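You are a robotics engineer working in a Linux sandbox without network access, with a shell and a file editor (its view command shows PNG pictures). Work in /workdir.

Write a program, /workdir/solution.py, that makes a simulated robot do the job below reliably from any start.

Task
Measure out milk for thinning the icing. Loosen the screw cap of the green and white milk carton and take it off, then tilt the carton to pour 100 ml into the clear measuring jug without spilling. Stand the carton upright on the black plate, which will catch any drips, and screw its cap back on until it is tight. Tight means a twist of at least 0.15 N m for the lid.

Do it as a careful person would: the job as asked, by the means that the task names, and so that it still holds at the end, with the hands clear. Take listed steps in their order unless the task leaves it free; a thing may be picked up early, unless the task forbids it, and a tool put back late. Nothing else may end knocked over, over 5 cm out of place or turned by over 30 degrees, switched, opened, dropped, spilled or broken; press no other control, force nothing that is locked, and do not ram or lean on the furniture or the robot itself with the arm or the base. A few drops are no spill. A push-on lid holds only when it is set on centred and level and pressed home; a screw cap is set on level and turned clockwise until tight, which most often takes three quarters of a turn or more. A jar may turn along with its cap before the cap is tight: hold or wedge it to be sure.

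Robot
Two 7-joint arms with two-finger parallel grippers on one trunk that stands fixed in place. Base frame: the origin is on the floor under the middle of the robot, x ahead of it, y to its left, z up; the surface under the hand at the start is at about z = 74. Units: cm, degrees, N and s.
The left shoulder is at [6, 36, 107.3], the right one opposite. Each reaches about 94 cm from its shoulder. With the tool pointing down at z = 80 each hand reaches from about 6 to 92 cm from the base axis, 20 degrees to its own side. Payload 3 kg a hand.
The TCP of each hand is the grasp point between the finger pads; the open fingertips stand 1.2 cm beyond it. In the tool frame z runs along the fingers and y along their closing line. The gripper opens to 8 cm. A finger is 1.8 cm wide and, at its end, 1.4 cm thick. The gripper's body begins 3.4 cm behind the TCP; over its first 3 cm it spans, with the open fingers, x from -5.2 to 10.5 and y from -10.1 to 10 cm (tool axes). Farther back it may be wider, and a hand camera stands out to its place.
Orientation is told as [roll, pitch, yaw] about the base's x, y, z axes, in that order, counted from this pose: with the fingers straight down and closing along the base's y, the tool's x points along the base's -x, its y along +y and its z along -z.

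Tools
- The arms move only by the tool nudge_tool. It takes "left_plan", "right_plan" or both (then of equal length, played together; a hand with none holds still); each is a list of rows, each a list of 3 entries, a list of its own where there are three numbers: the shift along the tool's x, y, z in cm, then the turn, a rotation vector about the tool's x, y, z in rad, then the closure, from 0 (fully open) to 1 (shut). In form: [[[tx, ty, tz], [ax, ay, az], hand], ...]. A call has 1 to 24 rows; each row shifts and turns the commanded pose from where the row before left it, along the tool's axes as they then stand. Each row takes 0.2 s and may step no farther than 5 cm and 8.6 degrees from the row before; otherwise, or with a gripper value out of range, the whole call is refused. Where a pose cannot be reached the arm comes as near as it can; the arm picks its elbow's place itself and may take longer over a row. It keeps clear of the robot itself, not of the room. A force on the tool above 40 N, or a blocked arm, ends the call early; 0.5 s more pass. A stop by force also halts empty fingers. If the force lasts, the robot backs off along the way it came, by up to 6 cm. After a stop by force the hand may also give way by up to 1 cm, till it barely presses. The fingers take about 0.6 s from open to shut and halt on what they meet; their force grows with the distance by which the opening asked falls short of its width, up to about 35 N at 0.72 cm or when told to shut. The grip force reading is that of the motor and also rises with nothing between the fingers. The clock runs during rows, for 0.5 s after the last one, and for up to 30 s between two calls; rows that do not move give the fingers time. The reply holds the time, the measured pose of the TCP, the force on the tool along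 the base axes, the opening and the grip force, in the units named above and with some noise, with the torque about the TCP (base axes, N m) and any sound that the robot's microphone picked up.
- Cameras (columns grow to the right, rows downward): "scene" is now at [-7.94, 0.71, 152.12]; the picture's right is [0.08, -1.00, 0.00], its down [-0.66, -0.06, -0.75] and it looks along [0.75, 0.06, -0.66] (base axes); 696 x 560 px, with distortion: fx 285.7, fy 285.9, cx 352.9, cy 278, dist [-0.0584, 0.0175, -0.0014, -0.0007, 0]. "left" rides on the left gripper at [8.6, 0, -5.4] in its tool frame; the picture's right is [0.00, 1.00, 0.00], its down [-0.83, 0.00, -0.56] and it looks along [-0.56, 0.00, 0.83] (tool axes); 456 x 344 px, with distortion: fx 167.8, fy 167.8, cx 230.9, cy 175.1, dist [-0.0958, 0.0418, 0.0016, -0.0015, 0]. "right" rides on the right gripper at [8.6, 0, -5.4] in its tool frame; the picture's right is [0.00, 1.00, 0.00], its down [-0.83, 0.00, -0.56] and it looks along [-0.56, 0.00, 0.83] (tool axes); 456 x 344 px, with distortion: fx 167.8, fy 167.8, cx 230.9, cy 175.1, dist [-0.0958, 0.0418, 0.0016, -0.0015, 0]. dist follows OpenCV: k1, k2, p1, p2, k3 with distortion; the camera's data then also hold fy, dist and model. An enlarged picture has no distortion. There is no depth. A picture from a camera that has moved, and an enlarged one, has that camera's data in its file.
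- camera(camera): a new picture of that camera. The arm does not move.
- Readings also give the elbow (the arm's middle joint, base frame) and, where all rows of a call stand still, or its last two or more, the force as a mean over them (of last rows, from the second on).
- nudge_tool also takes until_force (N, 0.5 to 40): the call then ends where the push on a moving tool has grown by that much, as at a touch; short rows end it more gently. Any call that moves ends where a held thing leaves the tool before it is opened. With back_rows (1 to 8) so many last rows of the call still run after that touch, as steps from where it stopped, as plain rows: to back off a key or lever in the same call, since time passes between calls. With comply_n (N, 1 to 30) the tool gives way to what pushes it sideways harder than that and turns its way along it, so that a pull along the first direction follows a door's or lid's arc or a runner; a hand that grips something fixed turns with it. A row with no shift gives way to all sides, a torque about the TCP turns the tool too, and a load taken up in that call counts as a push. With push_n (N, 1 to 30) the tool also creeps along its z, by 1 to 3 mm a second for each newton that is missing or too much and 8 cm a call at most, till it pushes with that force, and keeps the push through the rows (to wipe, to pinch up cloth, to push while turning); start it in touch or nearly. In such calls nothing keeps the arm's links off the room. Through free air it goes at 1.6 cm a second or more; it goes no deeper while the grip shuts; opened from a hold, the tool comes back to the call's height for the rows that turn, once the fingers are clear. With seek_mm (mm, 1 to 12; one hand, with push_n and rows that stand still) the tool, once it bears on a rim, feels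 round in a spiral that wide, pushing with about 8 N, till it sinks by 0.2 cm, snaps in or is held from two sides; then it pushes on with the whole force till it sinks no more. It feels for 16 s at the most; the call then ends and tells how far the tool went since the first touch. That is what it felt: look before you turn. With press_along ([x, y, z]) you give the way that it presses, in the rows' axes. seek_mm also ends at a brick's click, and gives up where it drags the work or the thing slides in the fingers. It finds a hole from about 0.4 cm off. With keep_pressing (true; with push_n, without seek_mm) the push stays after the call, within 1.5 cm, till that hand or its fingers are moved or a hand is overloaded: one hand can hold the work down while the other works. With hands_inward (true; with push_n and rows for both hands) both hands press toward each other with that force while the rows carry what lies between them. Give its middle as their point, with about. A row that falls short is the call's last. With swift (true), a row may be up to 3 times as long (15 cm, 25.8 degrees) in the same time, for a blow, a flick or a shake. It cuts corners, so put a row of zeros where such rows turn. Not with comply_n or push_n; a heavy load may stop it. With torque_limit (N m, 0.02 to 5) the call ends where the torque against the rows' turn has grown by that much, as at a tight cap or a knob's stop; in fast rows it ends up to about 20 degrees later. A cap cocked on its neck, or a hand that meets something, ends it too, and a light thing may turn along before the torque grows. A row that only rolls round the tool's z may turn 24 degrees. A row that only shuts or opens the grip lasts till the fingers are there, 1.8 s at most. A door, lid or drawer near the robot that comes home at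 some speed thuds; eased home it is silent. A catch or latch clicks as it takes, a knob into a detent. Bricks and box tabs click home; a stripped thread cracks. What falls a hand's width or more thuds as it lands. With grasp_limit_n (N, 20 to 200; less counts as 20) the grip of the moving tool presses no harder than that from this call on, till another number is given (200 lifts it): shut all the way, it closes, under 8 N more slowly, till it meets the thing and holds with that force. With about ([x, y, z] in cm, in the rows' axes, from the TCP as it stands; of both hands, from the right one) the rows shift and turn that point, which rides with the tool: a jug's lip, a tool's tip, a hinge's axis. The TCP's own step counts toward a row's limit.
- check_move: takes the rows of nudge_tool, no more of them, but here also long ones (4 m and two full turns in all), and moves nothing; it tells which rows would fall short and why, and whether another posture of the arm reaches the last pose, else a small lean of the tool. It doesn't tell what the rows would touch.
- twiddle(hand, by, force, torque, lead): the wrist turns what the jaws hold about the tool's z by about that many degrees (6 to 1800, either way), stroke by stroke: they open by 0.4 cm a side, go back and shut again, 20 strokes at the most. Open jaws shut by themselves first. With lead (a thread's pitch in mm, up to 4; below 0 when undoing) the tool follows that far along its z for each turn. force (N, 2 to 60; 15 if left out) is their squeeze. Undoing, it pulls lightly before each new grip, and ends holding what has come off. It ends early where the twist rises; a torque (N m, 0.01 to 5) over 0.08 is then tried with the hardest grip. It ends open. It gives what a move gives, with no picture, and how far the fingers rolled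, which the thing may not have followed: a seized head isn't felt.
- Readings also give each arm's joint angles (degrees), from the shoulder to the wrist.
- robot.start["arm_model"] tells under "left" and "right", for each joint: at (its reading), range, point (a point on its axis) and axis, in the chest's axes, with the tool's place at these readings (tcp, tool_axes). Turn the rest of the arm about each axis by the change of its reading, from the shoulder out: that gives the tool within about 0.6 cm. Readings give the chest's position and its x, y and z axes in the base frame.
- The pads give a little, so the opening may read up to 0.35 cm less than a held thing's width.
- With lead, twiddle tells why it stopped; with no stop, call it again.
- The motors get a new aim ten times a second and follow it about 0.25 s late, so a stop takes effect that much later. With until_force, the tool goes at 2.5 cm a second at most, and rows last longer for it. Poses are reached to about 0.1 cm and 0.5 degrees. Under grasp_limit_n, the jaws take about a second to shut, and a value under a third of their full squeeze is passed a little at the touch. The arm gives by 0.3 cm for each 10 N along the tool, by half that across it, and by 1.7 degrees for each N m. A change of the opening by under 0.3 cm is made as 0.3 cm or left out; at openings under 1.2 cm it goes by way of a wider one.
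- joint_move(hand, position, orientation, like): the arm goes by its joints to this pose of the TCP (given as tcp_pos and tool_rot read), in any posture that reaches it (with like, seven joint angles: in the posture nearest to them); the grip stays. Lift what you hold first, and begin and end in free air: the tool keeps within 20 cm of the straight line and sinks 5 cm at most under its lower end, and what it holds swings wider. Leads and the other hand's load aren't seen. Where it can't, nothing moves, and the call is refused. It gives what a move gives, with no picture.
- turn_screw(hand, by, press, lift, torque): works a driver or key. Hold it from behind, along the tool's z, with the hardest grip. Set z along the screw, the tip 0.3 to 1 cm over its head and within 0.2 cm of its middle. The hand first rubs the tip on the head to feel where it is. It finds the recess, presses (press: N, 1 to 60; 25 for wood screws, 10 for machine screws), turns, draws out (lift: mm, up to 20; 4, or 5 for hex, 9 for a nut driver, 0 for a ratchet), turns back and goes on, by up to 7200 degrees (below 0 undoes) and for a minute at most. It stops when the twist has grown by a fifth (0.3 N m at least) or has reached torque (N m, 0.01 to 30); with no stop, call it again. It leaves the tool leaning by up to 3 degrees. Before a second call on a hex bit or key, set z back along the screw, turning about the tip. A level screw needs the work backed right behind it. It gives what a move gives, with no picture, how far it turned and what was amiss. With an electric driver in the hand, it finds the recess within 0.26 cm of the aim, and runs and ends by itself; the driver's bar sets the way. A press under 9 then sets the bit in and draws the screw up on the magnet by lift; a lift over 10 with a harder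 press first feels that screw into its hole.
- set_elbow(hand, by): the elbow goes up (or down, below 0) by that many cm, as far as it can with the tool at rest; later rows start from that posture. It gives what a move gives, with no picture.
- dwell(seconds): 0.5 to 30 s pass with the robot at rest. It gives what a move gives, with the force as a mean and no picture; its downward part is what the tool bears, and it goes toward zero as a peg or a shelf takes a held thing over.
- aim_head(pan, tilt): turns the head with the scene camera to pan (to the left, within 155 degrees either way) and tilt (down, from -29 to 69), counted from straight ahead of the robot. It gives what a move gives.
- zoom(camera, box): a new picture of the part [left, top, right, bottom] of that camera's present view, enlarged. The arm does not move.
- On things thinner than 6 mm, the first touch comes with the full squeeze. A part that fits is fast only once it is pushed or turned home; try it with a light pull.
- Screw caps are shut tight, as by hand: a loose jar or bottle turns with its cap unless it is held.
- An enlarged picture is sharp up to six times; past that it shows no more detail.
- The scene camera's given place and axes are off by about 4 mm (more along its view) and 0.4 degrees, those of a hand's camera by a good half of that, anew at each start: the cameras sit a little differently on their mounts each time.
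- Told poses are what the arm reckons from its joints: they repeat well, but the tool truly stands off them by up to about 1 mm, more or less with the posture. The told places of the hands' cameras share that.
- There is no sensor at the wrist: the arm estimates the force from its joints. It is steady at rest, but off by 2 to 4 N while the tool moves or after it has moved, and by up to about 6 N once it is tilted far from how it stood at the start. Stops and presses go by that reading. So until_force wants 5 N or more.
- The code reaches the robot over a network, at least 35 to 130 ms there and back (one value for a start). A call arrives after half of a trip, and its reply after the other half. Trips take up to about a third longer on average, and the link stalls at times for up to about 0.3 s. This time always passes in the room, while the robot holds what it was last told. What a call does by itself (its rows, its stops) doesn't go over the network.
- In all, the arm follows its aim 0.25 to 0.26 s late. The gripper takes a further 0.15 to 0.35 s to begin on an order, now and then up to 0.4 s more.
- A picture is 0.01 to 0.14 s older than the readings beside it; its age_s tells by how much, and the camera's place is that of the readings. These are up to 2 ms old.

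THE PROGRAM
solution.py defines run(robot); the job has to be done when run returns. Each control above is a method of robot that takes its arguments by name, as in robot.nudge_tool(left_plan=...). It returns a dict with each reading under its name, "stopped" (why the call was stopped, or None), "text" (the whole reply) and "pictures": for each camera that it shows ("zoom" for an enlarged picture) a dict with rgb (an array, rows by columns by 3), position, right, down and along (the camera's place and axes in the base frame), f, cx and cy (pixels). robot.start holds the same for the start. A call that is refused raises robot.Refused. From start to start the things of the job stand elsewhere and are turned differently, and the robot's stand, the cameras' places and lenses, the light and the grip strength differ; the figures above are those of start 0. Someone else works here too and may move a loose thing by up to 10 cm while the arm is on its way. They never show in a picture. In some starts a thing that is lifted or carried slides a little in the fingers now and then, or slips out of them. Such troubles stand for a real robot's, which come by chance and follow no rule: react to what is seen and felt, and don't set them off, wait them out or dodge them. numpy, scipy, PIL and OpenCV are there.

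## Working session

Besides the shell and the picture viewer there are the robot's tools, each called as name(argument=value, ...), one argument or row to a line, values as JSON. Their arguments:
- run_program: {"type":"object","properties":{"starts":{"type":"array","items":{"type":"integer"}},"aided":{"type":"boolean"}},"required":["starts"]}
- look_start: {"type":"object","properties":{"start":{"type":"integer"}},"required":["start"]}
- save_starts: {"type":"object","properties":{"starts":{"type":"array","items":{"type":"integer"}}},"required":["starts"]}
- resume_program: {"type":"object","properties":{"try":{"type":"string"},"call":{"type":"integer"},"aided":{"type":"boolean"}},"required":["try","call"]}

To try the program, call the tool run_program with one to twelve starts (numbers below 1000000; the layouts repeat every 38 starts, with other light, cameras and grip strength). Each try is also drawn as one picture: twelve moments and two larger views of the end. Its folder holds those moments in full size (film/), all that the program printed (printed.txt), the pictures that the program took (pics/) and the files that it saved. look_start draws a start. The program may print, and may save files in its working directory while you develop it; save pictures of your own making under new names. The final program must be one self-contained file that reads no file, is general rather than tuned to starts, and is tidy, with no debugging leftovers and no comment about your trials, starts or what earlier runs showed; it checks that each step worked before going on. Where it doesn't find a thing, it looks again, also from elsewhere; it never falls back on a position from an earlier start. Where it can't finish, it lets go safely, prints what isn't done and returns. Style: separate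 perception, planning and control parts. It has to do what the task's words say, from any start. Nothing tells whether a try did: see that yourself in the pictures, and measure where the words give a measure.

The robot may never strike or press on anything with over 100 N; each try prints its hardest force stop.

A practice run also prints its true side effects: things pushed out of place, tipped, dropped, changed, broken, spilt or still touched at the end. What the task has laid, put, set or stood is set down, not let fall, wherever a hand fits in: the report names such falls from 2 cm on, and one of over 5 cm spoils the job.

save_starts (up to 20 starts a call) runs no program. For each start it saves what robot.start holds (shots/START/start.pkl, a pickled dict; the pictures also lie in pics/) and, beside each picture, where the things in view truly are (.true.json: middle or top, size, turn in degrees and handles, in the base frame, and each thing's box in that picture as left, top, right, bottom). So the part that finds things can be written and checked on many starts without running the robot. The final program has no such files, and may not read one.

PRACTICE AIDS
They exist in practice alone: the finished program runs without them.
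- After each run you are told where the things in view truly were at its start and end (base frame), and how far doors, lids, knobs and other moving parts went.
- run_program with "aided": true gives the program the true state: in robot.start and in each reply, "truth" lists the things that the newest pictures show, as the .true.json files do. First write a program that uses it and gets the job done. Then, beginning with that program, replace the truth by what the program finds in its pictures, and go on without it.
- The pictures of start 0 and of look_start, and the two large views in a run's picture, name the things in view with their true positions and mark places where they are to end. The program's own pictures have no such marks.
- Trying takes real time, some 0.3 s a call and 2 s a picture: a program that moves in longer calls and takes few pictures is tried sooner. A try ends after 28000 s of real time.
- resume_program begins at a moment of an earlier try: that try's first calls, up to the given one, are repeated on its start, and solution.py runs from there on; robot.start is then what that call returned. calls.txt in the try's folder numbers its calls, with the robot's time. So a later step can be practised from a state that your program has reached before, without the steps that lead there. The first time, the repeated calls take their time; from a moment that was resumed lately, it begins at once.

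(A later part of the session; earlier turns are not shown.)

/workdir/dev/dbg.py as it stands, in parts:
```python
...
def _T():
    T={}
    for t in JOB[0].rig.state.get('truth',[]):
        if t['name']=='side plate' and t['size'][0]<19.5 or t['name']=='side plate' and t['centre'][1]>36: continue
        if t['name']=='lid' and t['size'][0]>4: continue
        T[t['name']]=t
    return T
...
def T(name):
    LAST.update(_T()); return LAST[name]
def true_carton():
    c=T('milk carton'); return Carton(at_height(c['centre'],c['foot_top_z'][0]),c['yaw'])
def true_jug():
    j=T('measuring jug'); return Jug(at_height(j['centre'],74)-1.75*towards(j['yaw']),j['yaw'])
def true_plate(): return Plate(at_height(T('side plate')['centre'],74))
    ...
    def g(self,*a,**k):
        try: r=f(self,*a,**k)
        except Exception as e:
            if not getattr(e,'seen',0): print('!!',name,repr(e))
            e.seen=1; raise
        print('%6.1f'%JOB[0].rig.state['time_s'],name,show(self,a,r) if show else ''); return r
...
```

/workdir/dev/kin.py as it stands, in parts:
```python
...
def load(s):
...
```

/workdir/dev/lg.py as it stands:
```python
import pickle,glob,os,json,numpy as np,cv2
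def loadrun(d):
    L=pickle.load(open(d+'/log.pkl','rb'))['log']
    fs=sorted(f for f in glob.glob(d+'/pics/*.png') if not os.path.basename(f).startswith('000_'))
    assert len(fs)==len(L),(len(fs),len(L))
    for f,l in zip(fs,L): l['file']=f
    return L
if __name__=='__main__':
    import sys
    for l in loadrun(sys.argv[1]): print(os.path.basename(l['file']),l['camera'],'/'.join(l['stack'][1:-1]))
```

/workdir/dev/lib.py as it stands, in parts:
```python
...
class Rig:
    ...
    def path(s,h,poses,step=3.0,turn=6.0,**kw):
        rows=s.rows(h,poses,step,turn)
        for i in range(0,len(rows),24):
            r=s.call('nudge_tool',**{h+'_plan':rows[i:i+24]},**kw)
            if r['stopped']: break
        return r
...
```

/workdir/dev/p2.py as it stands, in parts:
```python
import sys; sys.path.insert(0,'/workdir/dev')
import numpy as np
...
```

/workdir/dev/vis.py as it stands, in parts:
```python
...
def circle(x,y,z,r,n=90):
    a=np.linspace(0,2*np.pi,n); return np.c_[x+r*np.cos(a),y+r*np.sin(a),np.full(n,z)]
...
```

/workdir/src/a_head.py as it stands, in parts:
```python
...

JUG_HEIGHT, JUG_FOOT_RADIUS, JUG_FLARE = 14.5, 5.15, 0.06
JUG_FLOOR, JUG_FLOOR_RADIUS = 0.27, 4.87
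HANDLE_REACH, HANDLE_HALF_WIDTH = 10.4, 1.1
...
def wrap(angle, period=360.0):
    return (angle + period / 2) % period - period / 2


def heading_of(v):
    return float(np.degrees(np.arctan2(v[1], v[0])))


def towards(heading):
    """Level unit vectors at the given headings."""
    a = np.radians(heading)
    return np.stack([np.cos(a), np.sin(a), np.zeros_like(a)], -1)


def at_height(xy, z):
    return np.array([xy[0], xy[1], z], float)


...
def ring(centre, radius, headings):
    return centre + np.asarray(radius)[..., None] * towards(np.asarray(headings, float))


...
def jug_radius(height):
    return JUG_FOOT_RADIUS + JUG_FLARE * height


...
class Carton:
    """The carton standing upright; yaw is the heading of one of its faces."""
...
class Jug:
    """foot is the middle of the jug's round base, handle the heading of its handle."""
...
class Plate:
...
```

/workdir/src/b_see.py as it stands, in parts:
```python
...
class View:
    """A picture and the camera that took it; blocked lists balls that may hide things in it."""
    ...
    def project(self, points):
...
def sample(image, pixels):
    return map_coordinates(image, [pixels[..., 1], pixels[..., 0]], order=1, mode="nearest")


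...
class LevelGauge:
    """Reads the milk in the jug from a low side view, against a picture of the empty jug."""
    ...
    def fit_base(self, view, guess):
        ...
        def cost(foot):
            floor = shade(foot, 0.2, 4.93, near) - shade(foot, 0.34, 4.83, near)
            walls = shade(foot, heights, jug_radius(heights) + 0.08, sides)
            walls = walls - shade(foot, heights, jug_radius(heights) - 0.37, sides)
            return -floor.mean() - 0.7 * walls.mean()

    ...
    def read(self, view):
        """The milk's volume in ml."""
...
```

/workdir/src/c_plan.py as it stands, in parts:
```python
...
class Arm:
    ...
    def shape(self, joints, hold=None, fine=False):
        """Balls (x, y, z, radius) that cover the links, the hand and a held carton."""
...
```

View /workdir/tmp/m1.png

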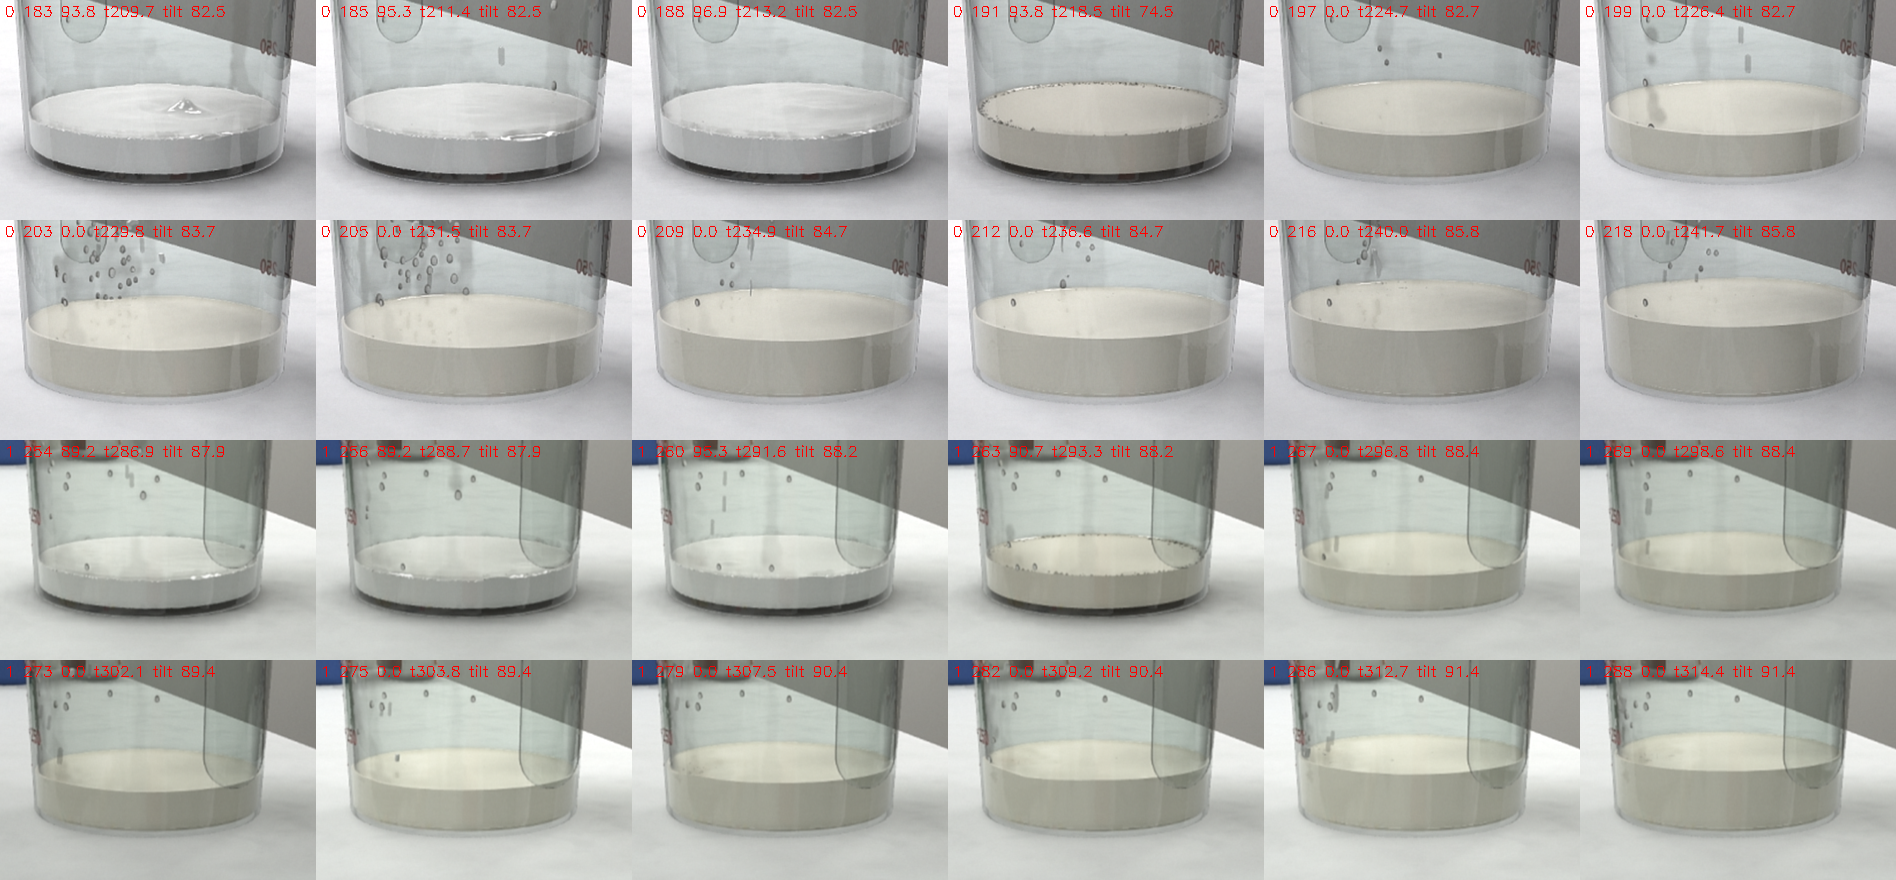

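```bash
cd /workdir; cat > dev/env.py <<'E'
import sys; sys.path.insert(0,'/workdir/dev')
for _f in ('a_head','b_see','c_plan'): exec(compile(open('/workdir/src/%s.py'%_f).read(),_f,'exec'))
from lg import loadrun
import json,glob,os,time,pickle
np.set_printoptions(precision=2,suppress=True,linewidth=220)
def V(l,blocked=True):
    c=json.load(open(l['file'][:-4]+'.json')); c['rgb']=cv2.imread(l['file'])[:,:,::-1]
    return View(c,l['blocked'] if blocked else None)
def TJ(l): j=l['truth']['measuring jug']; return Jug(at_height(j['centre'],74)-1.75*towards(j['yaw']),j['yaw'])
def TC(l): c=l['truth']['milk carton']; return Carton(at_height(c['centre'],c['foot_top_z'][0]),c['yaw'])
def TP(l): return Plate(at_height(l['truth']['side plate']['centre'],74))
def drawn(v,curves=(),S=2,col=(255,0,0),text=None):
    im=cv2.resize(v.rgb.astype(np.uint8),None,fx=S,fy=S,interpolation=cv2.INTER_CUBIC)
    for Xs in curves:
        for u,w in (v.project(np.reshape(Xs,(-1,3)))+0.5)*S-0.5:
            if abs(u)<1e4 and abs(w)<1e4: cv2.circle(im,(int(round(u)),int(round(w))),1,col,-1)
    im=im[:,:,::-1].copy()
    if text: cv2.putText(im,text,(4,16),0,.5,(0,0,255),1)
    return im
def sheet(ims,cols,out='/workdir/tmp/m1.png',H=None):
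    if H: ims=[cv2.resize(i,None,fx=H/i.shape[0],fy=H/i.shape[0],interpolation=cv2.INTER_AREA) for i in ims]
    h,w=max(i.shape[0] for i in ims),max(i.shape[1] for i in ims); o=np.zeros((h*(-(-len(ims)//cols)),w*cols,3),np.uint8)
    for k,i in enumerate(ims): o[k//cols*h:k//cols*h+i.shape[0],k%cols*w:k%cols*w+i.shape[1]]=i if i.ndim==3 else i[...,None]
    cv2.imwrite(out,o)
def RUNS(pat='01[2-9]'): return sorted(d for d in glob.glob('/workdir/runs/%s_start*'%pat) if os.path.exists(d+'/log.pkl'))
E
cat > dev/g3.py <<'E'
from env import *
ims=[]
for d in RUNS():
    L=[l for l in loadrun(d) if 'level_view' in l['stack']]
    if not L: continue
    v=V(L[0]); J=TJ(L[0]); g=LevelGauge(v,J); dv=g.foot-J.foot
    ah=towards(g.facing)
    print(d[-8:],'dist %.1f'%np.linalg.norm(v.eye-J.foot),'fit toward %.2f across %.2f z %.2f'%(dv@ah,dv@towards(g.facing+90),dv[2]),'marks at',wrap(J.handle-90-g.facing),wrap(J.handle+90-g.facing))
    # marks: unwrap outer wall around the marks' heading
    for side in (-90,):
        h=np.arange(0,8,0.02)[:,None]; 
        pts=ring(g.foot+h[...,None]*Z,jug_radius(h),J.handle+side+np.linspace(-25,25,100))
        px=v.project(pts); im=np.stack([sample(v.rgb[...,c],px) for c in range(3)],-1)
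        red=np.log(im[...,0]+5)-np.log(im[...,1]+5); prof=gaussian_filter1d(red[:,38:62].mean(1),2)
        from scipy.signal import find_peaks
        pk=find_peaks(prof,prominence=0.03)[0]; print('    marks',h[pk,0])
        ims.append(im[::-1,:,::-1].astype(np.uint8))
sheet(ims,12)
E
python3 dev/g3.py; python3 -c "
import numpy as np
for V in (100,125,250,375,500):
    d=np.arange(0,10,.001); v=np.pi*d*(4.87+.03*d)**2; print(V,.27+np.interp(V,v,d))"
```

```text
2_start5 dist 51.0 fit toward -0.89 across 0.38 z 0.22 marks at 3.075704848320015 -176.92429515167998
    marks [3.68]
3_start0 dist 39.5 fit toward -0.83 across 0.10 z 0.19 marks at 110.88246141610165 -69.11753858389837
    marks [3.66 6.72]
3_start1 dist 45.4 fit toward -0.69 across -0.34 z 0.10 marks at -69.99508757698703 110.00491242301297
    marks [3.4  6.76]
_start10 dist 51.2 fit toward -0.94 across 0.00 z 0.02 marks at 95.9575740160252 -84.04242598397481
    marks [3.52]
_start18 dist 51.0 fit toward 0.83 across -0.21 z 0.79 marks at 88.90496277088056 -91.09503722911944
    marks [3.24]
_start20 dist 51.1 fit toward 0.04 across 0.59 z 0.61 marks at 15.994484431684327 -164.00551556831567
    marks [3.58]
_start29 dist 51.0 fit toward -1.16 across -0.36 z 0.20 marks at 160.02096699908708 -19.97903300091292
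    marks [3.88]
3_start3 dist 51.0 fit toward -1.23 across -0.12 z -0.31 marks at 159.90106683221398 -20.098933167786015
    marks [3.42]
_start33 dist 51.1 fit toward -0.28 across 0.15 z 0.08 marks at -164.05482881873644 15.94517118126356
    marks [3.66]
3_start7 dist 51.1 fit toward -0.64 across 0.44 z 0.08 marks at -0.1686063395843007 179.8313936604157
    marks [3.38 3.66 3.86]
3_start9 dist 51.1 fit toward -0.72 across -0.36 z 0.11 marks at -171.95071524464225 8.049284755357746
    marks [3.66 6.7 ]
100 1.5905504102199781
125 1.9141788009443919
250 3.4958278825428226
375 5.0208177717849765
500 6.4941699508253485
```

View /workdir/tmp/m1.png

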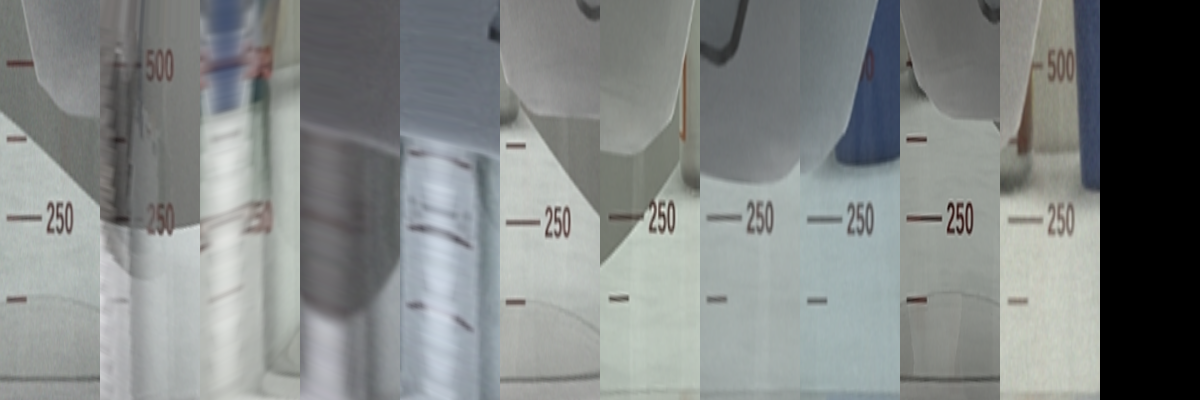

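```bash
cd /workdir; sed -i 's/JUG_HEIGHT, JUG_FOOT_RADIUS, JUG_FLARE = 14.5, 5.15, 0.06/JUG_HEIGHT, JUG_FOOT_RADIUS, JUG_FLARE = 14.5, 5.07, 0.063/; s/JUG_FLOOR, JUG_FLOOR_RADIUS = 0.27, 4.87/JUG_FLOOR, JUG_FLOOR_RADIUS = 0.27, 4.79/' src/a_head.py
sed -i 's/floor = shade(foot, 0.2, 4.93, near) - shade(foot, 0.34, 4.83, near)/floor = shade(foot, 0.2, 4.85, near) - shade(foot, 0.34, 4.75, near)/' src/b_see.py
cat > dev/g4.py <<'E'
from env import *
# unwrap strips: for each picture the mean colour profile along far and near arcs, minus the empty one
ims=[]; D={}
for d in RUNS():
    L=[l for l in loadrun(d) if 'level_view' in l['stack']]
    if not L: continue
    v=V(L[0]); J=TJ(L[0]); g=LevelGauge(v,J); dv=g.foot-J.foot
    print(d[-8:],'fit toward %.2f'%(dv@towards(g.facing)))
    dep=np.arange(-0.6,3.4,0.02)[:,None]; cen=g.foot+(JUG_FLOOR+dep[...,None])*Z
    P=[]
    for l in L:
        v=V(l); lg=np.log(v.rgb+3); row=[]
        for side in (0,180):
            px=v.project(ring(cen,JUG_FLOOR_RADIUS+JUG_FLARE*dep,g.facing+side+np.linspace(-50,50,60)))
            row.append(np.stack([sample(lg[...,c],px) for c in range(3)],-1))
        P.append(row)
    P=np.array(P); D[d]=P; Q=(P-P[0]).mean(3)[:60]
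    out=[]
    for side in (0,1):
        gr=Q[:,side].mean(-1).T[::-1]; ch=(Q[:,side,:,0]-Q[:,side,:,1]).T[::-1]
        for a in (gr*300,ch*1500): out.append(cv2.resize(np.clip(128+a,0,255).astype(np.uint8),(len(Q)*3,200),interpolation=cv2.INTER_NEAREST))
    ims.append(np.vstack(out))
sheet(ims,11)
E
python3 dev/g4.py
```

```text
2_start5 fit toward -0.08
3_start0 fit toward -0.20
3_start1 fit toward 0.00
_start10 fit toward -0.25
_start18 fit toward 0.00
_start20 fit toward -0.33
_start29 fit toward -0.38
3_start3 fit toward -0.49
_start33 fit toward 0.51
3_start7 fit toward 0.12
3_start9 fit toward 0.02
```

View /workdir/tmp/m1.png

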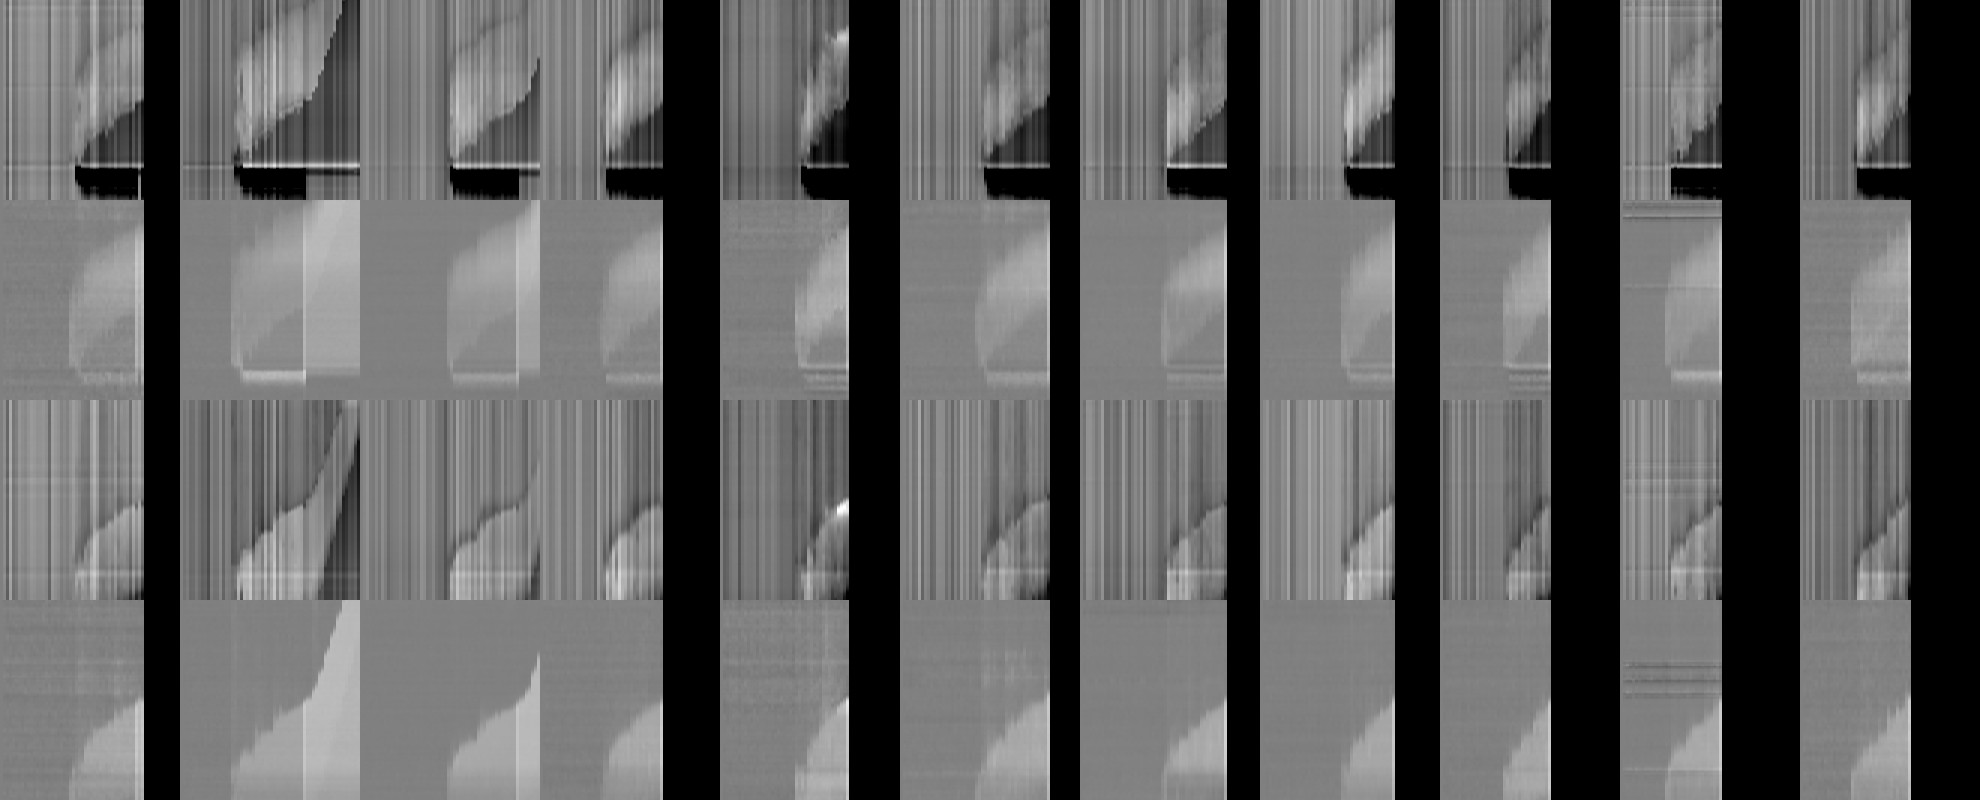

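```bash
cd /workdir; cat > dev/g5.py <<'E'
from env import *
for d in RUNS():
    L=[l for l in loadrun(d) if 'level_view' in l['stack']]
    if not L: continue
    v=V(L[0]); J=TJ(L[0]); g=LevelGauge(v,J)
    dep=np.arange(-0.6,3.4,0.01)[:,None]; cen=g.foot+(JUG_FLOOR+dep[...,None])*Z; dd=dep[:,0]
    P=[]
    for l in L[:52]:
        v=V(l); lg=np.log(v.rgb+3); row=[]
        for side in (0,180):
            px=v.project(ring(cen,JUG_FLOOR_RADIUS+JUG_FLARE*dep,g.facing+side+np.linspace(-50,50,120)))
            row.append(np.stack([sample(lg[...,c],px) for c in range(3)],-1))
        P.append(row)
    P=np.array(P); out=[]
    ml=lambda x:np.pi*x*(JUG_FLOOR_RADIUS+JUG_FLARE*x/2)**2
    for p,l in zip(P,L):
        ch=np.clip((p-P[0])[1]@[1,-1,0],-.08,.08).mean(1); st=-gaussian_filter1d(ch,10,order=1)*25; k=st.argmax()
        w=np.abs(dd-dd[k])<0.25
        ng=np.where(w,gaussian_filter1d(p[0].mean((1,2)),5,order=1)*12.5,-9); fg=np.where(w,-gaussian_filter1d(p[1].mean((1,2)),5,order=1)*12.5,-9)
        out.append((ch[(dd>-.6)&(dd<-.2)].mean()-np.median(ch[dd>2.6]),st[k],ml(dd[k]),ml(dd[fg.argmax()]),ml(dd[ng.argmax()]),fg.max(),ng.max()))
    out=np.array(out); k=np.argmax(out[:,0]>0.006)
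    print(d[-8:],'empty: presence max %.4f step max %.4f'%(np.abs(out[:k-1,0]).max(),out[:k-1,1].max()))
    for i,n in enumerate(('pres','step','chroma','farg','nearg')): print('  %6s'%n,' '.join('%3d'%(x*(1000 if i<2 else 1)) for x in out[k-2:,i]))
E
python3 dev/g5.py
```

```text
2_start5 empty: presence max 0.0023 step max 0.0051
    pres   0   0  14  17  10  12  11  13  12  13  14  15  14  15  13  13  15  11  12  13  12  14  12  13  34  25  34
    step   3   2  11  12   4   6  11  17  17  12  16  18  19  19  21  22  20  17  18  13  21  20  20  20  37  27  37
  chroma 165 142 -15   5  13  15  13  36  42  42  59  57  61  61  65  70  70  84  78  80  90  89  92  92  98 103 102
    farg 176 129 -10 -10   9  11  12  33  44  46  47  56  59  60  63  70  70  83  78  83  88  89  92  93  87 103  91
   nearg 183 126 -11  11   7   5   0  29  39  59  45  52  52  58  47  60  61  74  75  80  81  82  84  87  98 100 102
3_start0 empty: presence max 0.0013 step max 0.0019
    pres   0   0   6  10  13  13  13  13  13  13  13  13  13  14  14  14  13  13  14  14  13  13  13  13  13  13  35  27  27  23  23  24  23  22  22  22  22
    step   0   2  10   9  10  17  17  15  17  11   9  13  16  17  19  19  12  16  14  18  19  21  21  20  19  21  42  35  34  32  31  33  34  34  35  33  32
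  chroma 127   2   5   7   7  21  27  26  24  30  59  47  53  54  55  55  76  75  86  82  81  85  87  90  92  95 100 105 105 117 125 143 148 172 180 200 209
    farg 125 -12   6   5   5  13  28  27  24  30  41  47  52  54  55  54  68  73  81  83  82  84  87  89  92  93  89 103 104 112 124 141 147 170 173 197 209
   nearg 145  11  12   9   9   7  27  28   7  34  61  45  47  54  57  55  74  71  74  73  80  81  83  90  81  90 102 101 102 114 121 139 146 168 178 196 205
3_start1 empty: presence max 0.0011 step max 0.0013
    pres   0   0  11  14  14  14  15  14  14  14  14  14  14  14  15  15  14  14  14  14  14  15  14  15  14
    step   0   1  10  10  16  23  19  18  20  18  20  21  17  14  13  19  21  20  21  20  22  22  22  22  21
  chroma  64  16   5   4  19  23  34  37  39  42  42  41  57  64  62  72  75  77  82  80  85  87  87  89  93
    farg  73   7 -11   2  15  23  32  36  37  38  40  40  56  67  60  70  74  76  81  79  84  86  86  87  91
   nearg  64  10  10   6   2  17  23  29  34  39  36  36  59  56  55  68  70  71  76  75  78  80  81  83  90
_start10 empty: presence max 0.0015 step max 0.0030
    pres   0   3   8  11  11  10  11  12  12  12  12  12  11  13  12  11  12  11  13  11  11  33
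    step   1   5   4   4  14  16  15  18  18  17  21  11  16  18  16  17  15  18  18  19  19  38
  chroma 184 -22  19   0  28  34  43  48  52  55  55  64  70  75  76  84  87  88  93  94  96 100
    farg 201 -39   9  -2  23  32  41  47  50  52  53  49  68  75  75  84  87  87  90  91  93  88
   nearg 170 -39  11  -2  29  26  31  32  53  49  46  65  62  73  68  70  73  81  81  90  90  97
_start18 empty: presence max 0.0040 step max 0.0079
    pres  -2  -1  21  16  24  20  25  25  29  26  28  24  20  24  21  24  21  24  24  45
    step   7   5  14  16  17  12  14  11  15  17  14  11   9  12  16  15  25  31  36  55
  chroma 133 133   2   1  -1  -3  30  45  45  47  61  63  75  75  82  85  93  98 100 104
    farg 151 151   7   7   6  -7  31  45  42  47  78  80  89  81  85  82  92  96  99 102
   nearg 121 121  10  10   5   4  23  39  36  35  54  78  72  70  78  87  87  87  91 101
_start20 empty: presence max 0.0037 step max 0.0038
    pres   1   2  11  15  10  10  11  12  13  13  12  14  13  14  12  14  13  13  11  13  10  11   9   9   8   9  36
    step   2   3   7  10   9   6  10  13  15  19  18  18   8  15  15  17  18  15  16  14  15  19  21  20  20  14  36
  chroma   7   2 -23  -2   7   9  27  32  34  42  46  42  64  66  72  67  74  78  84  90  93  96  96  98  98 103 112
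    farg -10 -10  -9 -10  -9  -7  21  29  34  42  46  42  59  60  70  63  73  78  85  89  92  95  96  98  98 105 101
   nearg  10  10 -40  10  10   5  17  23  38  36  36  41  56  56  75  59  65  64  77  79  78  86  89  90  90  96 108
_start29 empty: presence max 0.0027 step max 0.0040
    pres   2   2   8  14   1   3   3   7   4   3   6   4   4   6   5   5   5   4   5   2   5   4   2  26
    step   3   2   6  11   8  10  12  14  20  21  20  12  17  22  20  17  19  18  20  21  21  22  19  40
  chroma 228 227  -3   9 229  33  30  31  43  45  45  57  61  60  61  74  75  85  83  86  88  90  93 102
    farg 247 246 -10  10 248  29  33  31  42  45  45  46  61  59  61  73  74  85  84  86  87  90  93  92
   nearg 231 230   9  10 231  17  24  37  31  36  36  64  43  53  53  59  61  78  72  79  81  82  90 102
3_start3 empty: presence max 0.0017 step max 0.0024
    pres   1   0  10  11  14  12  14  13  14  14  13  13  14  14  13  13  13  13  13  33
    step   1   1   6   9   9  11  14  19  19  15  13  14  12  16  18  18  18  20  18  38
  chroma  49  50   9   7   2  28  42  41  47  44  62  64  69  76  78  87  85  90  95 103
    farg  67  65   8   8  -6  30  40  38  47  40  68  64  74  75  78  87  85  88  94  94
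   nearg  31  33  10   9   5  17  24  23  37  34  61  71  73  80  73  84  81  82  85 104
_start33 empty: presence max 0.0012 step max 0.0031
    pres   0   0  19  22  20  21  22  20  21  24  23  21  23  23  21  21  17  43
    step   2   2  15  15   8  14  18  17  14  16  13  16  19  14  15  13  17  37
  chroma   0  -2   2   0   9  27  28  31  43  50  51  53  72  85  83  83  91 100
    farg -13 -13   6 -10   7  29  28  28  41  50  51  50  71  84  85  84  91  91
   nearg  10  10  10   8   0  10  18  26  35  52  38  52  64  81  99  81  97 101
3_start7 empty: presence max 0.0015 step max 0.0060
    pres   1   1  16  16  11   8  12  12  12  13  12  13  13  14  13  12  12  13  13  11  33
    step   6   5  10  15  12  16  15  18  18  16  14  18  21  22  19  12  16  19  13  13  39
  chroma 123 123 -15  10  23  29  33  34  34  46  55  63  64  64  67  76  78  80  91  94 102
    farg 129 129  -7  -6  14  27  31  34  33  51  59  64  64  64  67  75  78  77 105 106  92
   nearg 126 126  -9  10   6  12  28  17  26  28  37  56  57  56  56  62  81  67  73  92  96
3_start9 empty: presence max 0.0013 step max 0.0041
    pres   0   0  20  15  14  11  10  10  11  12  12  15  13  13  14  16  13  16  13  16  16  40
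    step   2   2  14  12  10  11  14  14  15  14  15  12  16  17  14  16  18  19  20  19  12  38
  chroma -25   6   0   4  13  18  28  28  38  37  39  50  52  53  87  76  76  91  86  90 108 107
    farg -14  23 -14   6   6  18  28  29  39  34  39  48  49  50  77  75  75  90  86  91 102  98
   nearg -12  10  10  10   0   1  14  34  24  45  35  34  45  65  95  72  83  75  91  81 100 110
```

```bash
cd /workdir; cat > dev/c1.py <<'E'
from env import *
ims=[]
for d in RUNS():
    L=[l for l in loadrun(d) if 'grasp_carton' in l['stack'] and 'look_at_carton' not in l['stack']]
    for i in range(0,len(L),3):
        t=L[i]['tools']['right']; k=round(wrap(heading_of(t[:3,2])-TC(L[i]).yaw)/90)%4
        ims.append((k,np.hstack([drawn(V(L[i]),S=1,text='%s face %d'%(d[-7:],k))[:,110:346],drawn(V(L[i+2]),S=1)])))
ims.sort(key=lambda a:a[0]); sheet([i for _,i in ims],4,H=230)
E
python3 dev/c1.py; grep -h "grasp_carton" runs/013*/printed.txt | grep -c False
```

```text
1
```

View /workdir/tmp/m1.png

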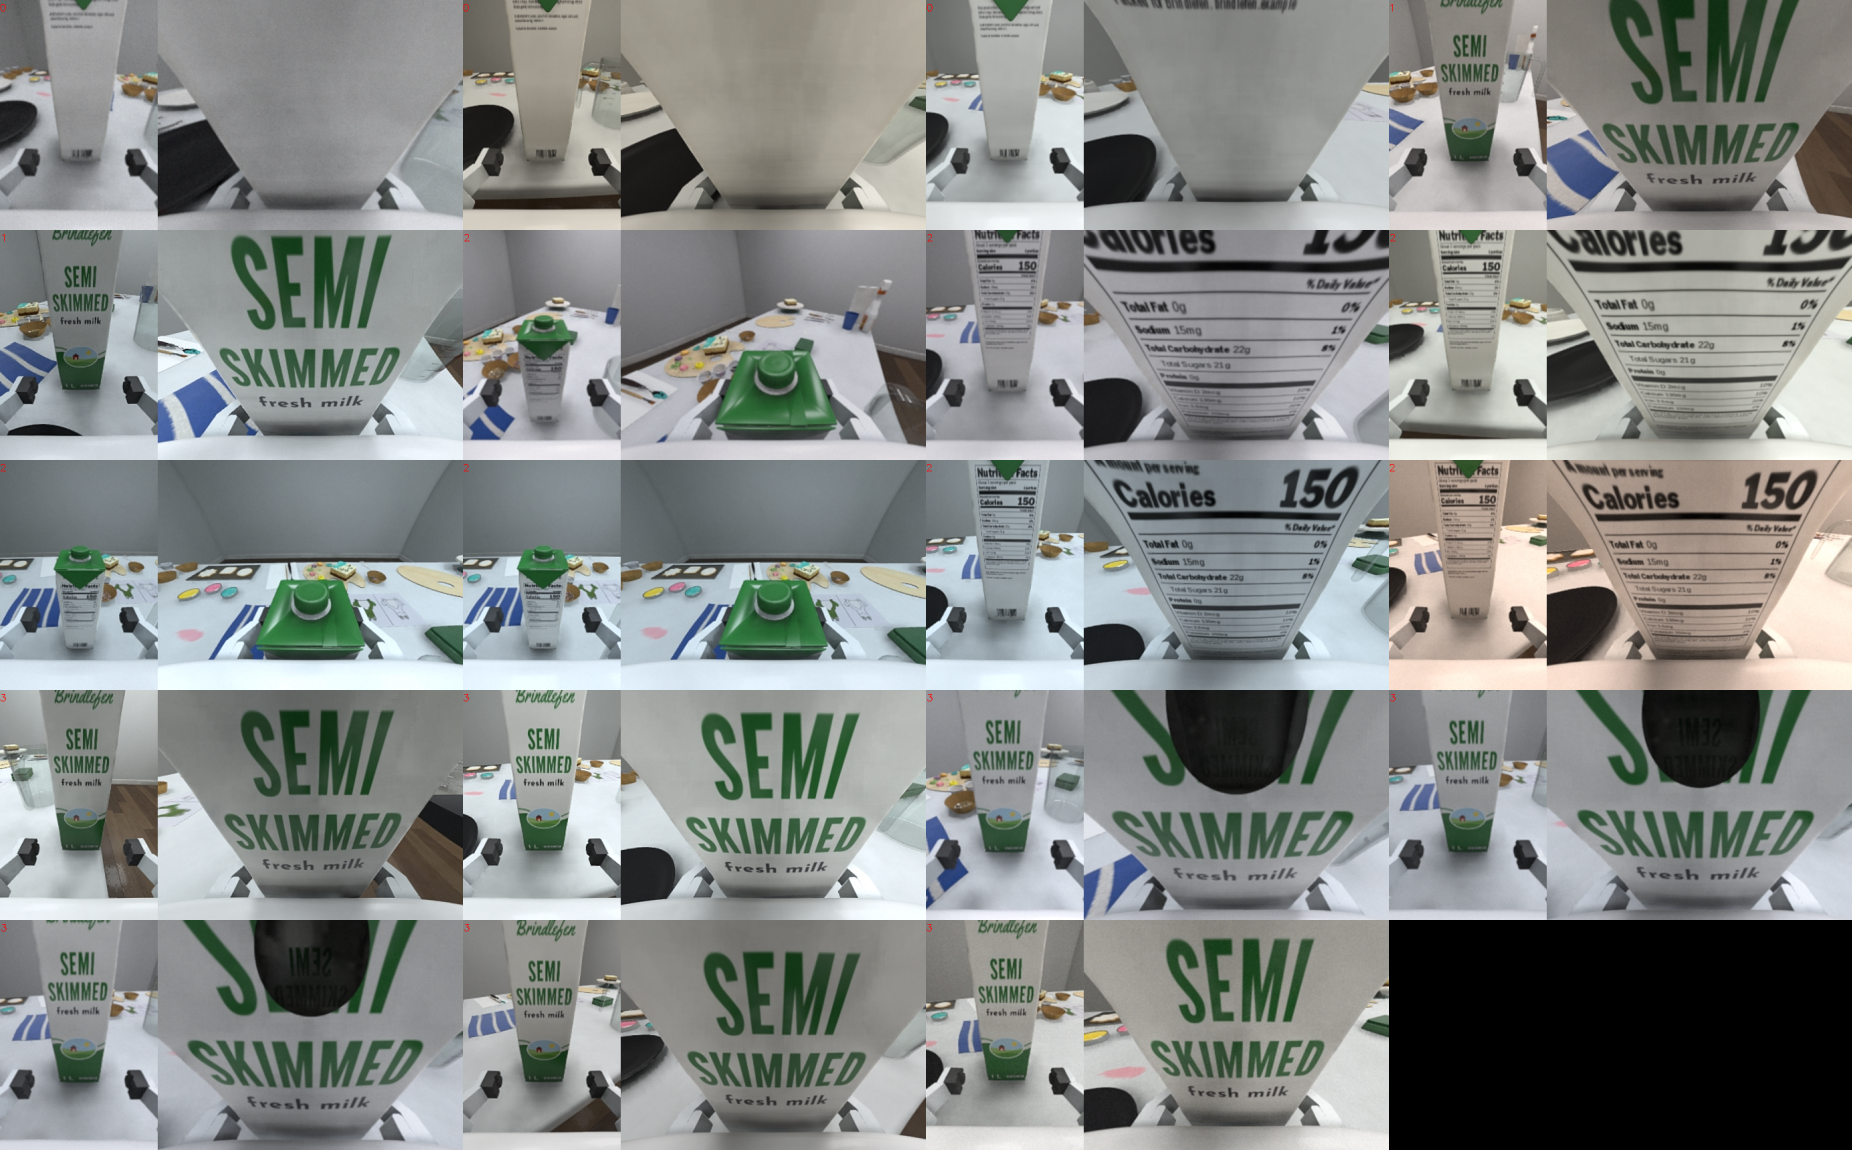

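```bash
cd /workdir; f=$(grep -l "grasp_carton.*False" runs/013*/printed.txt); echo $f; grep -B14 -A3 "grasp_carton.*False" $f | cut -c1-230; cat > dev/c2.py <<'E'
from env import *
ims=[]
for d in RUNS()[:8]:
    L=[l for l in loadrun(d) if 'find_neck' in l['stack']]
    for l in (L[0],L[-1]):
        v=V(l); C=TC(l)
        sq=np.vstack([np.linspace(a,b,25) for a,b in zip(ring(0,3.45*2**.5,C.yaw+45+90*np.arange(4)),ring(0,3.45*2**.5,C.yaw+135+90*np.arange(4)))])
        ims.append(drawn(v,[C.foot+22.1*Z+sq,ring(C.foot+22.3*Z,1.75,np.arange(0,360,10)),ring(C.foot+23.6*Z,1.25,np.arange(0,360,10))],S=1))
sheet(ims,4)
E
python3 dev/c2.py
```

```text
runs/013_start3/printed.txt
    nudge_tool 22.0 right [62.15, -20.41, 94.35] q [  88   36  -62  139 -145   55   14] F [1.9, 0.9, -1.2] M [0.01, -0.23, -0.01] o 8.01 
    nudge_tool 25.1 right [67.7, -20.57, 94.3] q [  79   41  -59  129 -148   51   16] F [0.8, 0.2, -1.2] M [-0.15, -0.24, -0.31] o 8.01 
    nudge_tool 26.4 right [67.7, -20.58, 94.31] q [  79   41  -59  129 -148   51   16] F [0.74, 0.06, -1.18] M [-0.15, -0.22, -0.33] o 6.75 
  26.4 grasp_carton Carton(foot=array([ 68.1, -20.6,  74. ]), yaw=np.float64(-2.0)) h-2 20.3 -> True 6.75 TRUE milk [68.1, -20.6] y178 t0 z[74.0, 97.3]
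    nudge_tool 28.7 right [66.04, -18.01, 98.8] q [  88   35  -66  130 -139   46    5] F [1.1, 0.2, -0.7] M [0.01, -0.27, -0.15] o 1.74 ['stopped in row 5 (right hand): the held thing left the tool; the commanded pose is now the m
!! check_hold Slipped()
    nudge_tool 30.6 right [66.04, -18.04, 98.78] q [  88   35  -66  130 -139   46    5] F [1.35, -0.22, -0.76] M [0.09, -0.21, 0.0] o 7.95 
    nudge_tool 32.5 right [57.1, -17.08, 98.8] q [ 109   26  -76  146 -133   53   -1] F [1.9, -0.2, -0.6] M [-0.05, -0.12, -0.13] o 7.95 
    nudge_tool 34.3 right [57.08, -17.05, 114.0] q [ 141   34 -118  141 -134   30  -11] F [1.1, 0.5, -1.3] M [0.15, -0.27, -0.22] o 7.95 
  34.3 shift_carton 
    nudge_tool 36.2 right [57.07, -17.09, 122.04] q [ 142   39 -126  135 -132   17  -16] F [1.9, 0.2, -2.4] M [0.04, -0.24, -0.25] o 7.95 
    joint_move 40.2 right [56.6, -17.7, 124.0] q [  41  -26  -15  141 -131   40  -48] F [2.0, -0.2, -2.6] M [0.05, -0.31, -0.02] o 7.95 
    nudge_tool 41.8 right [56.58, -17.58, 114.03] q [  41  -18  -14  148 -141   50  -33] F [1.9, -0.3, 0.5] M [0.02, -0.07, -0.2] o 7.95 
  41.8 look_at_carton Carton(foot=array([ 67.9, -20.9,  74. ]), yaw=179.0) TRUE milk [67.9, -20.9] y179 t0 z[74.0, 97.3]
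  41.8 grasp_carton Carton(foot=array([ 67.9, -20.9,  74. ]), yaw=179.0) h-2 8.5 -> False 7.95 TRUE milk [67.9, -20.9] y179 t0 z[74.0, 97.3]
    joint_move 44.2 right [58.45, -20.7, 113.99] q [  61  -22  -39  147 -148   51  -36] F [1.6, 0.4, -0.3] M [-0.14, -0.09, -0.27] o 7.95 
    nudge_tool 45.2 right [58.45, -20.8, 114.02] q [  61  -22  -39  148 -148   51  -36] F [2.0, -0.1, -0.2] M [-0.1, -0.07, -0.13] o 7.95 
  45.2 look_at_carton Carton(foot=array([ 67.9, -20.9,  74. ]), yaw=179.0) TRUE milk [67.9, -20.9] y179 t0 z[74.0, 97.3]Traceback (most recent call last):
  File "/workdir/dev/c2.py", line 5, in <module>
    for l in (L[0],L[-1]):
              ~^^^
IndexError: list index out of range
```

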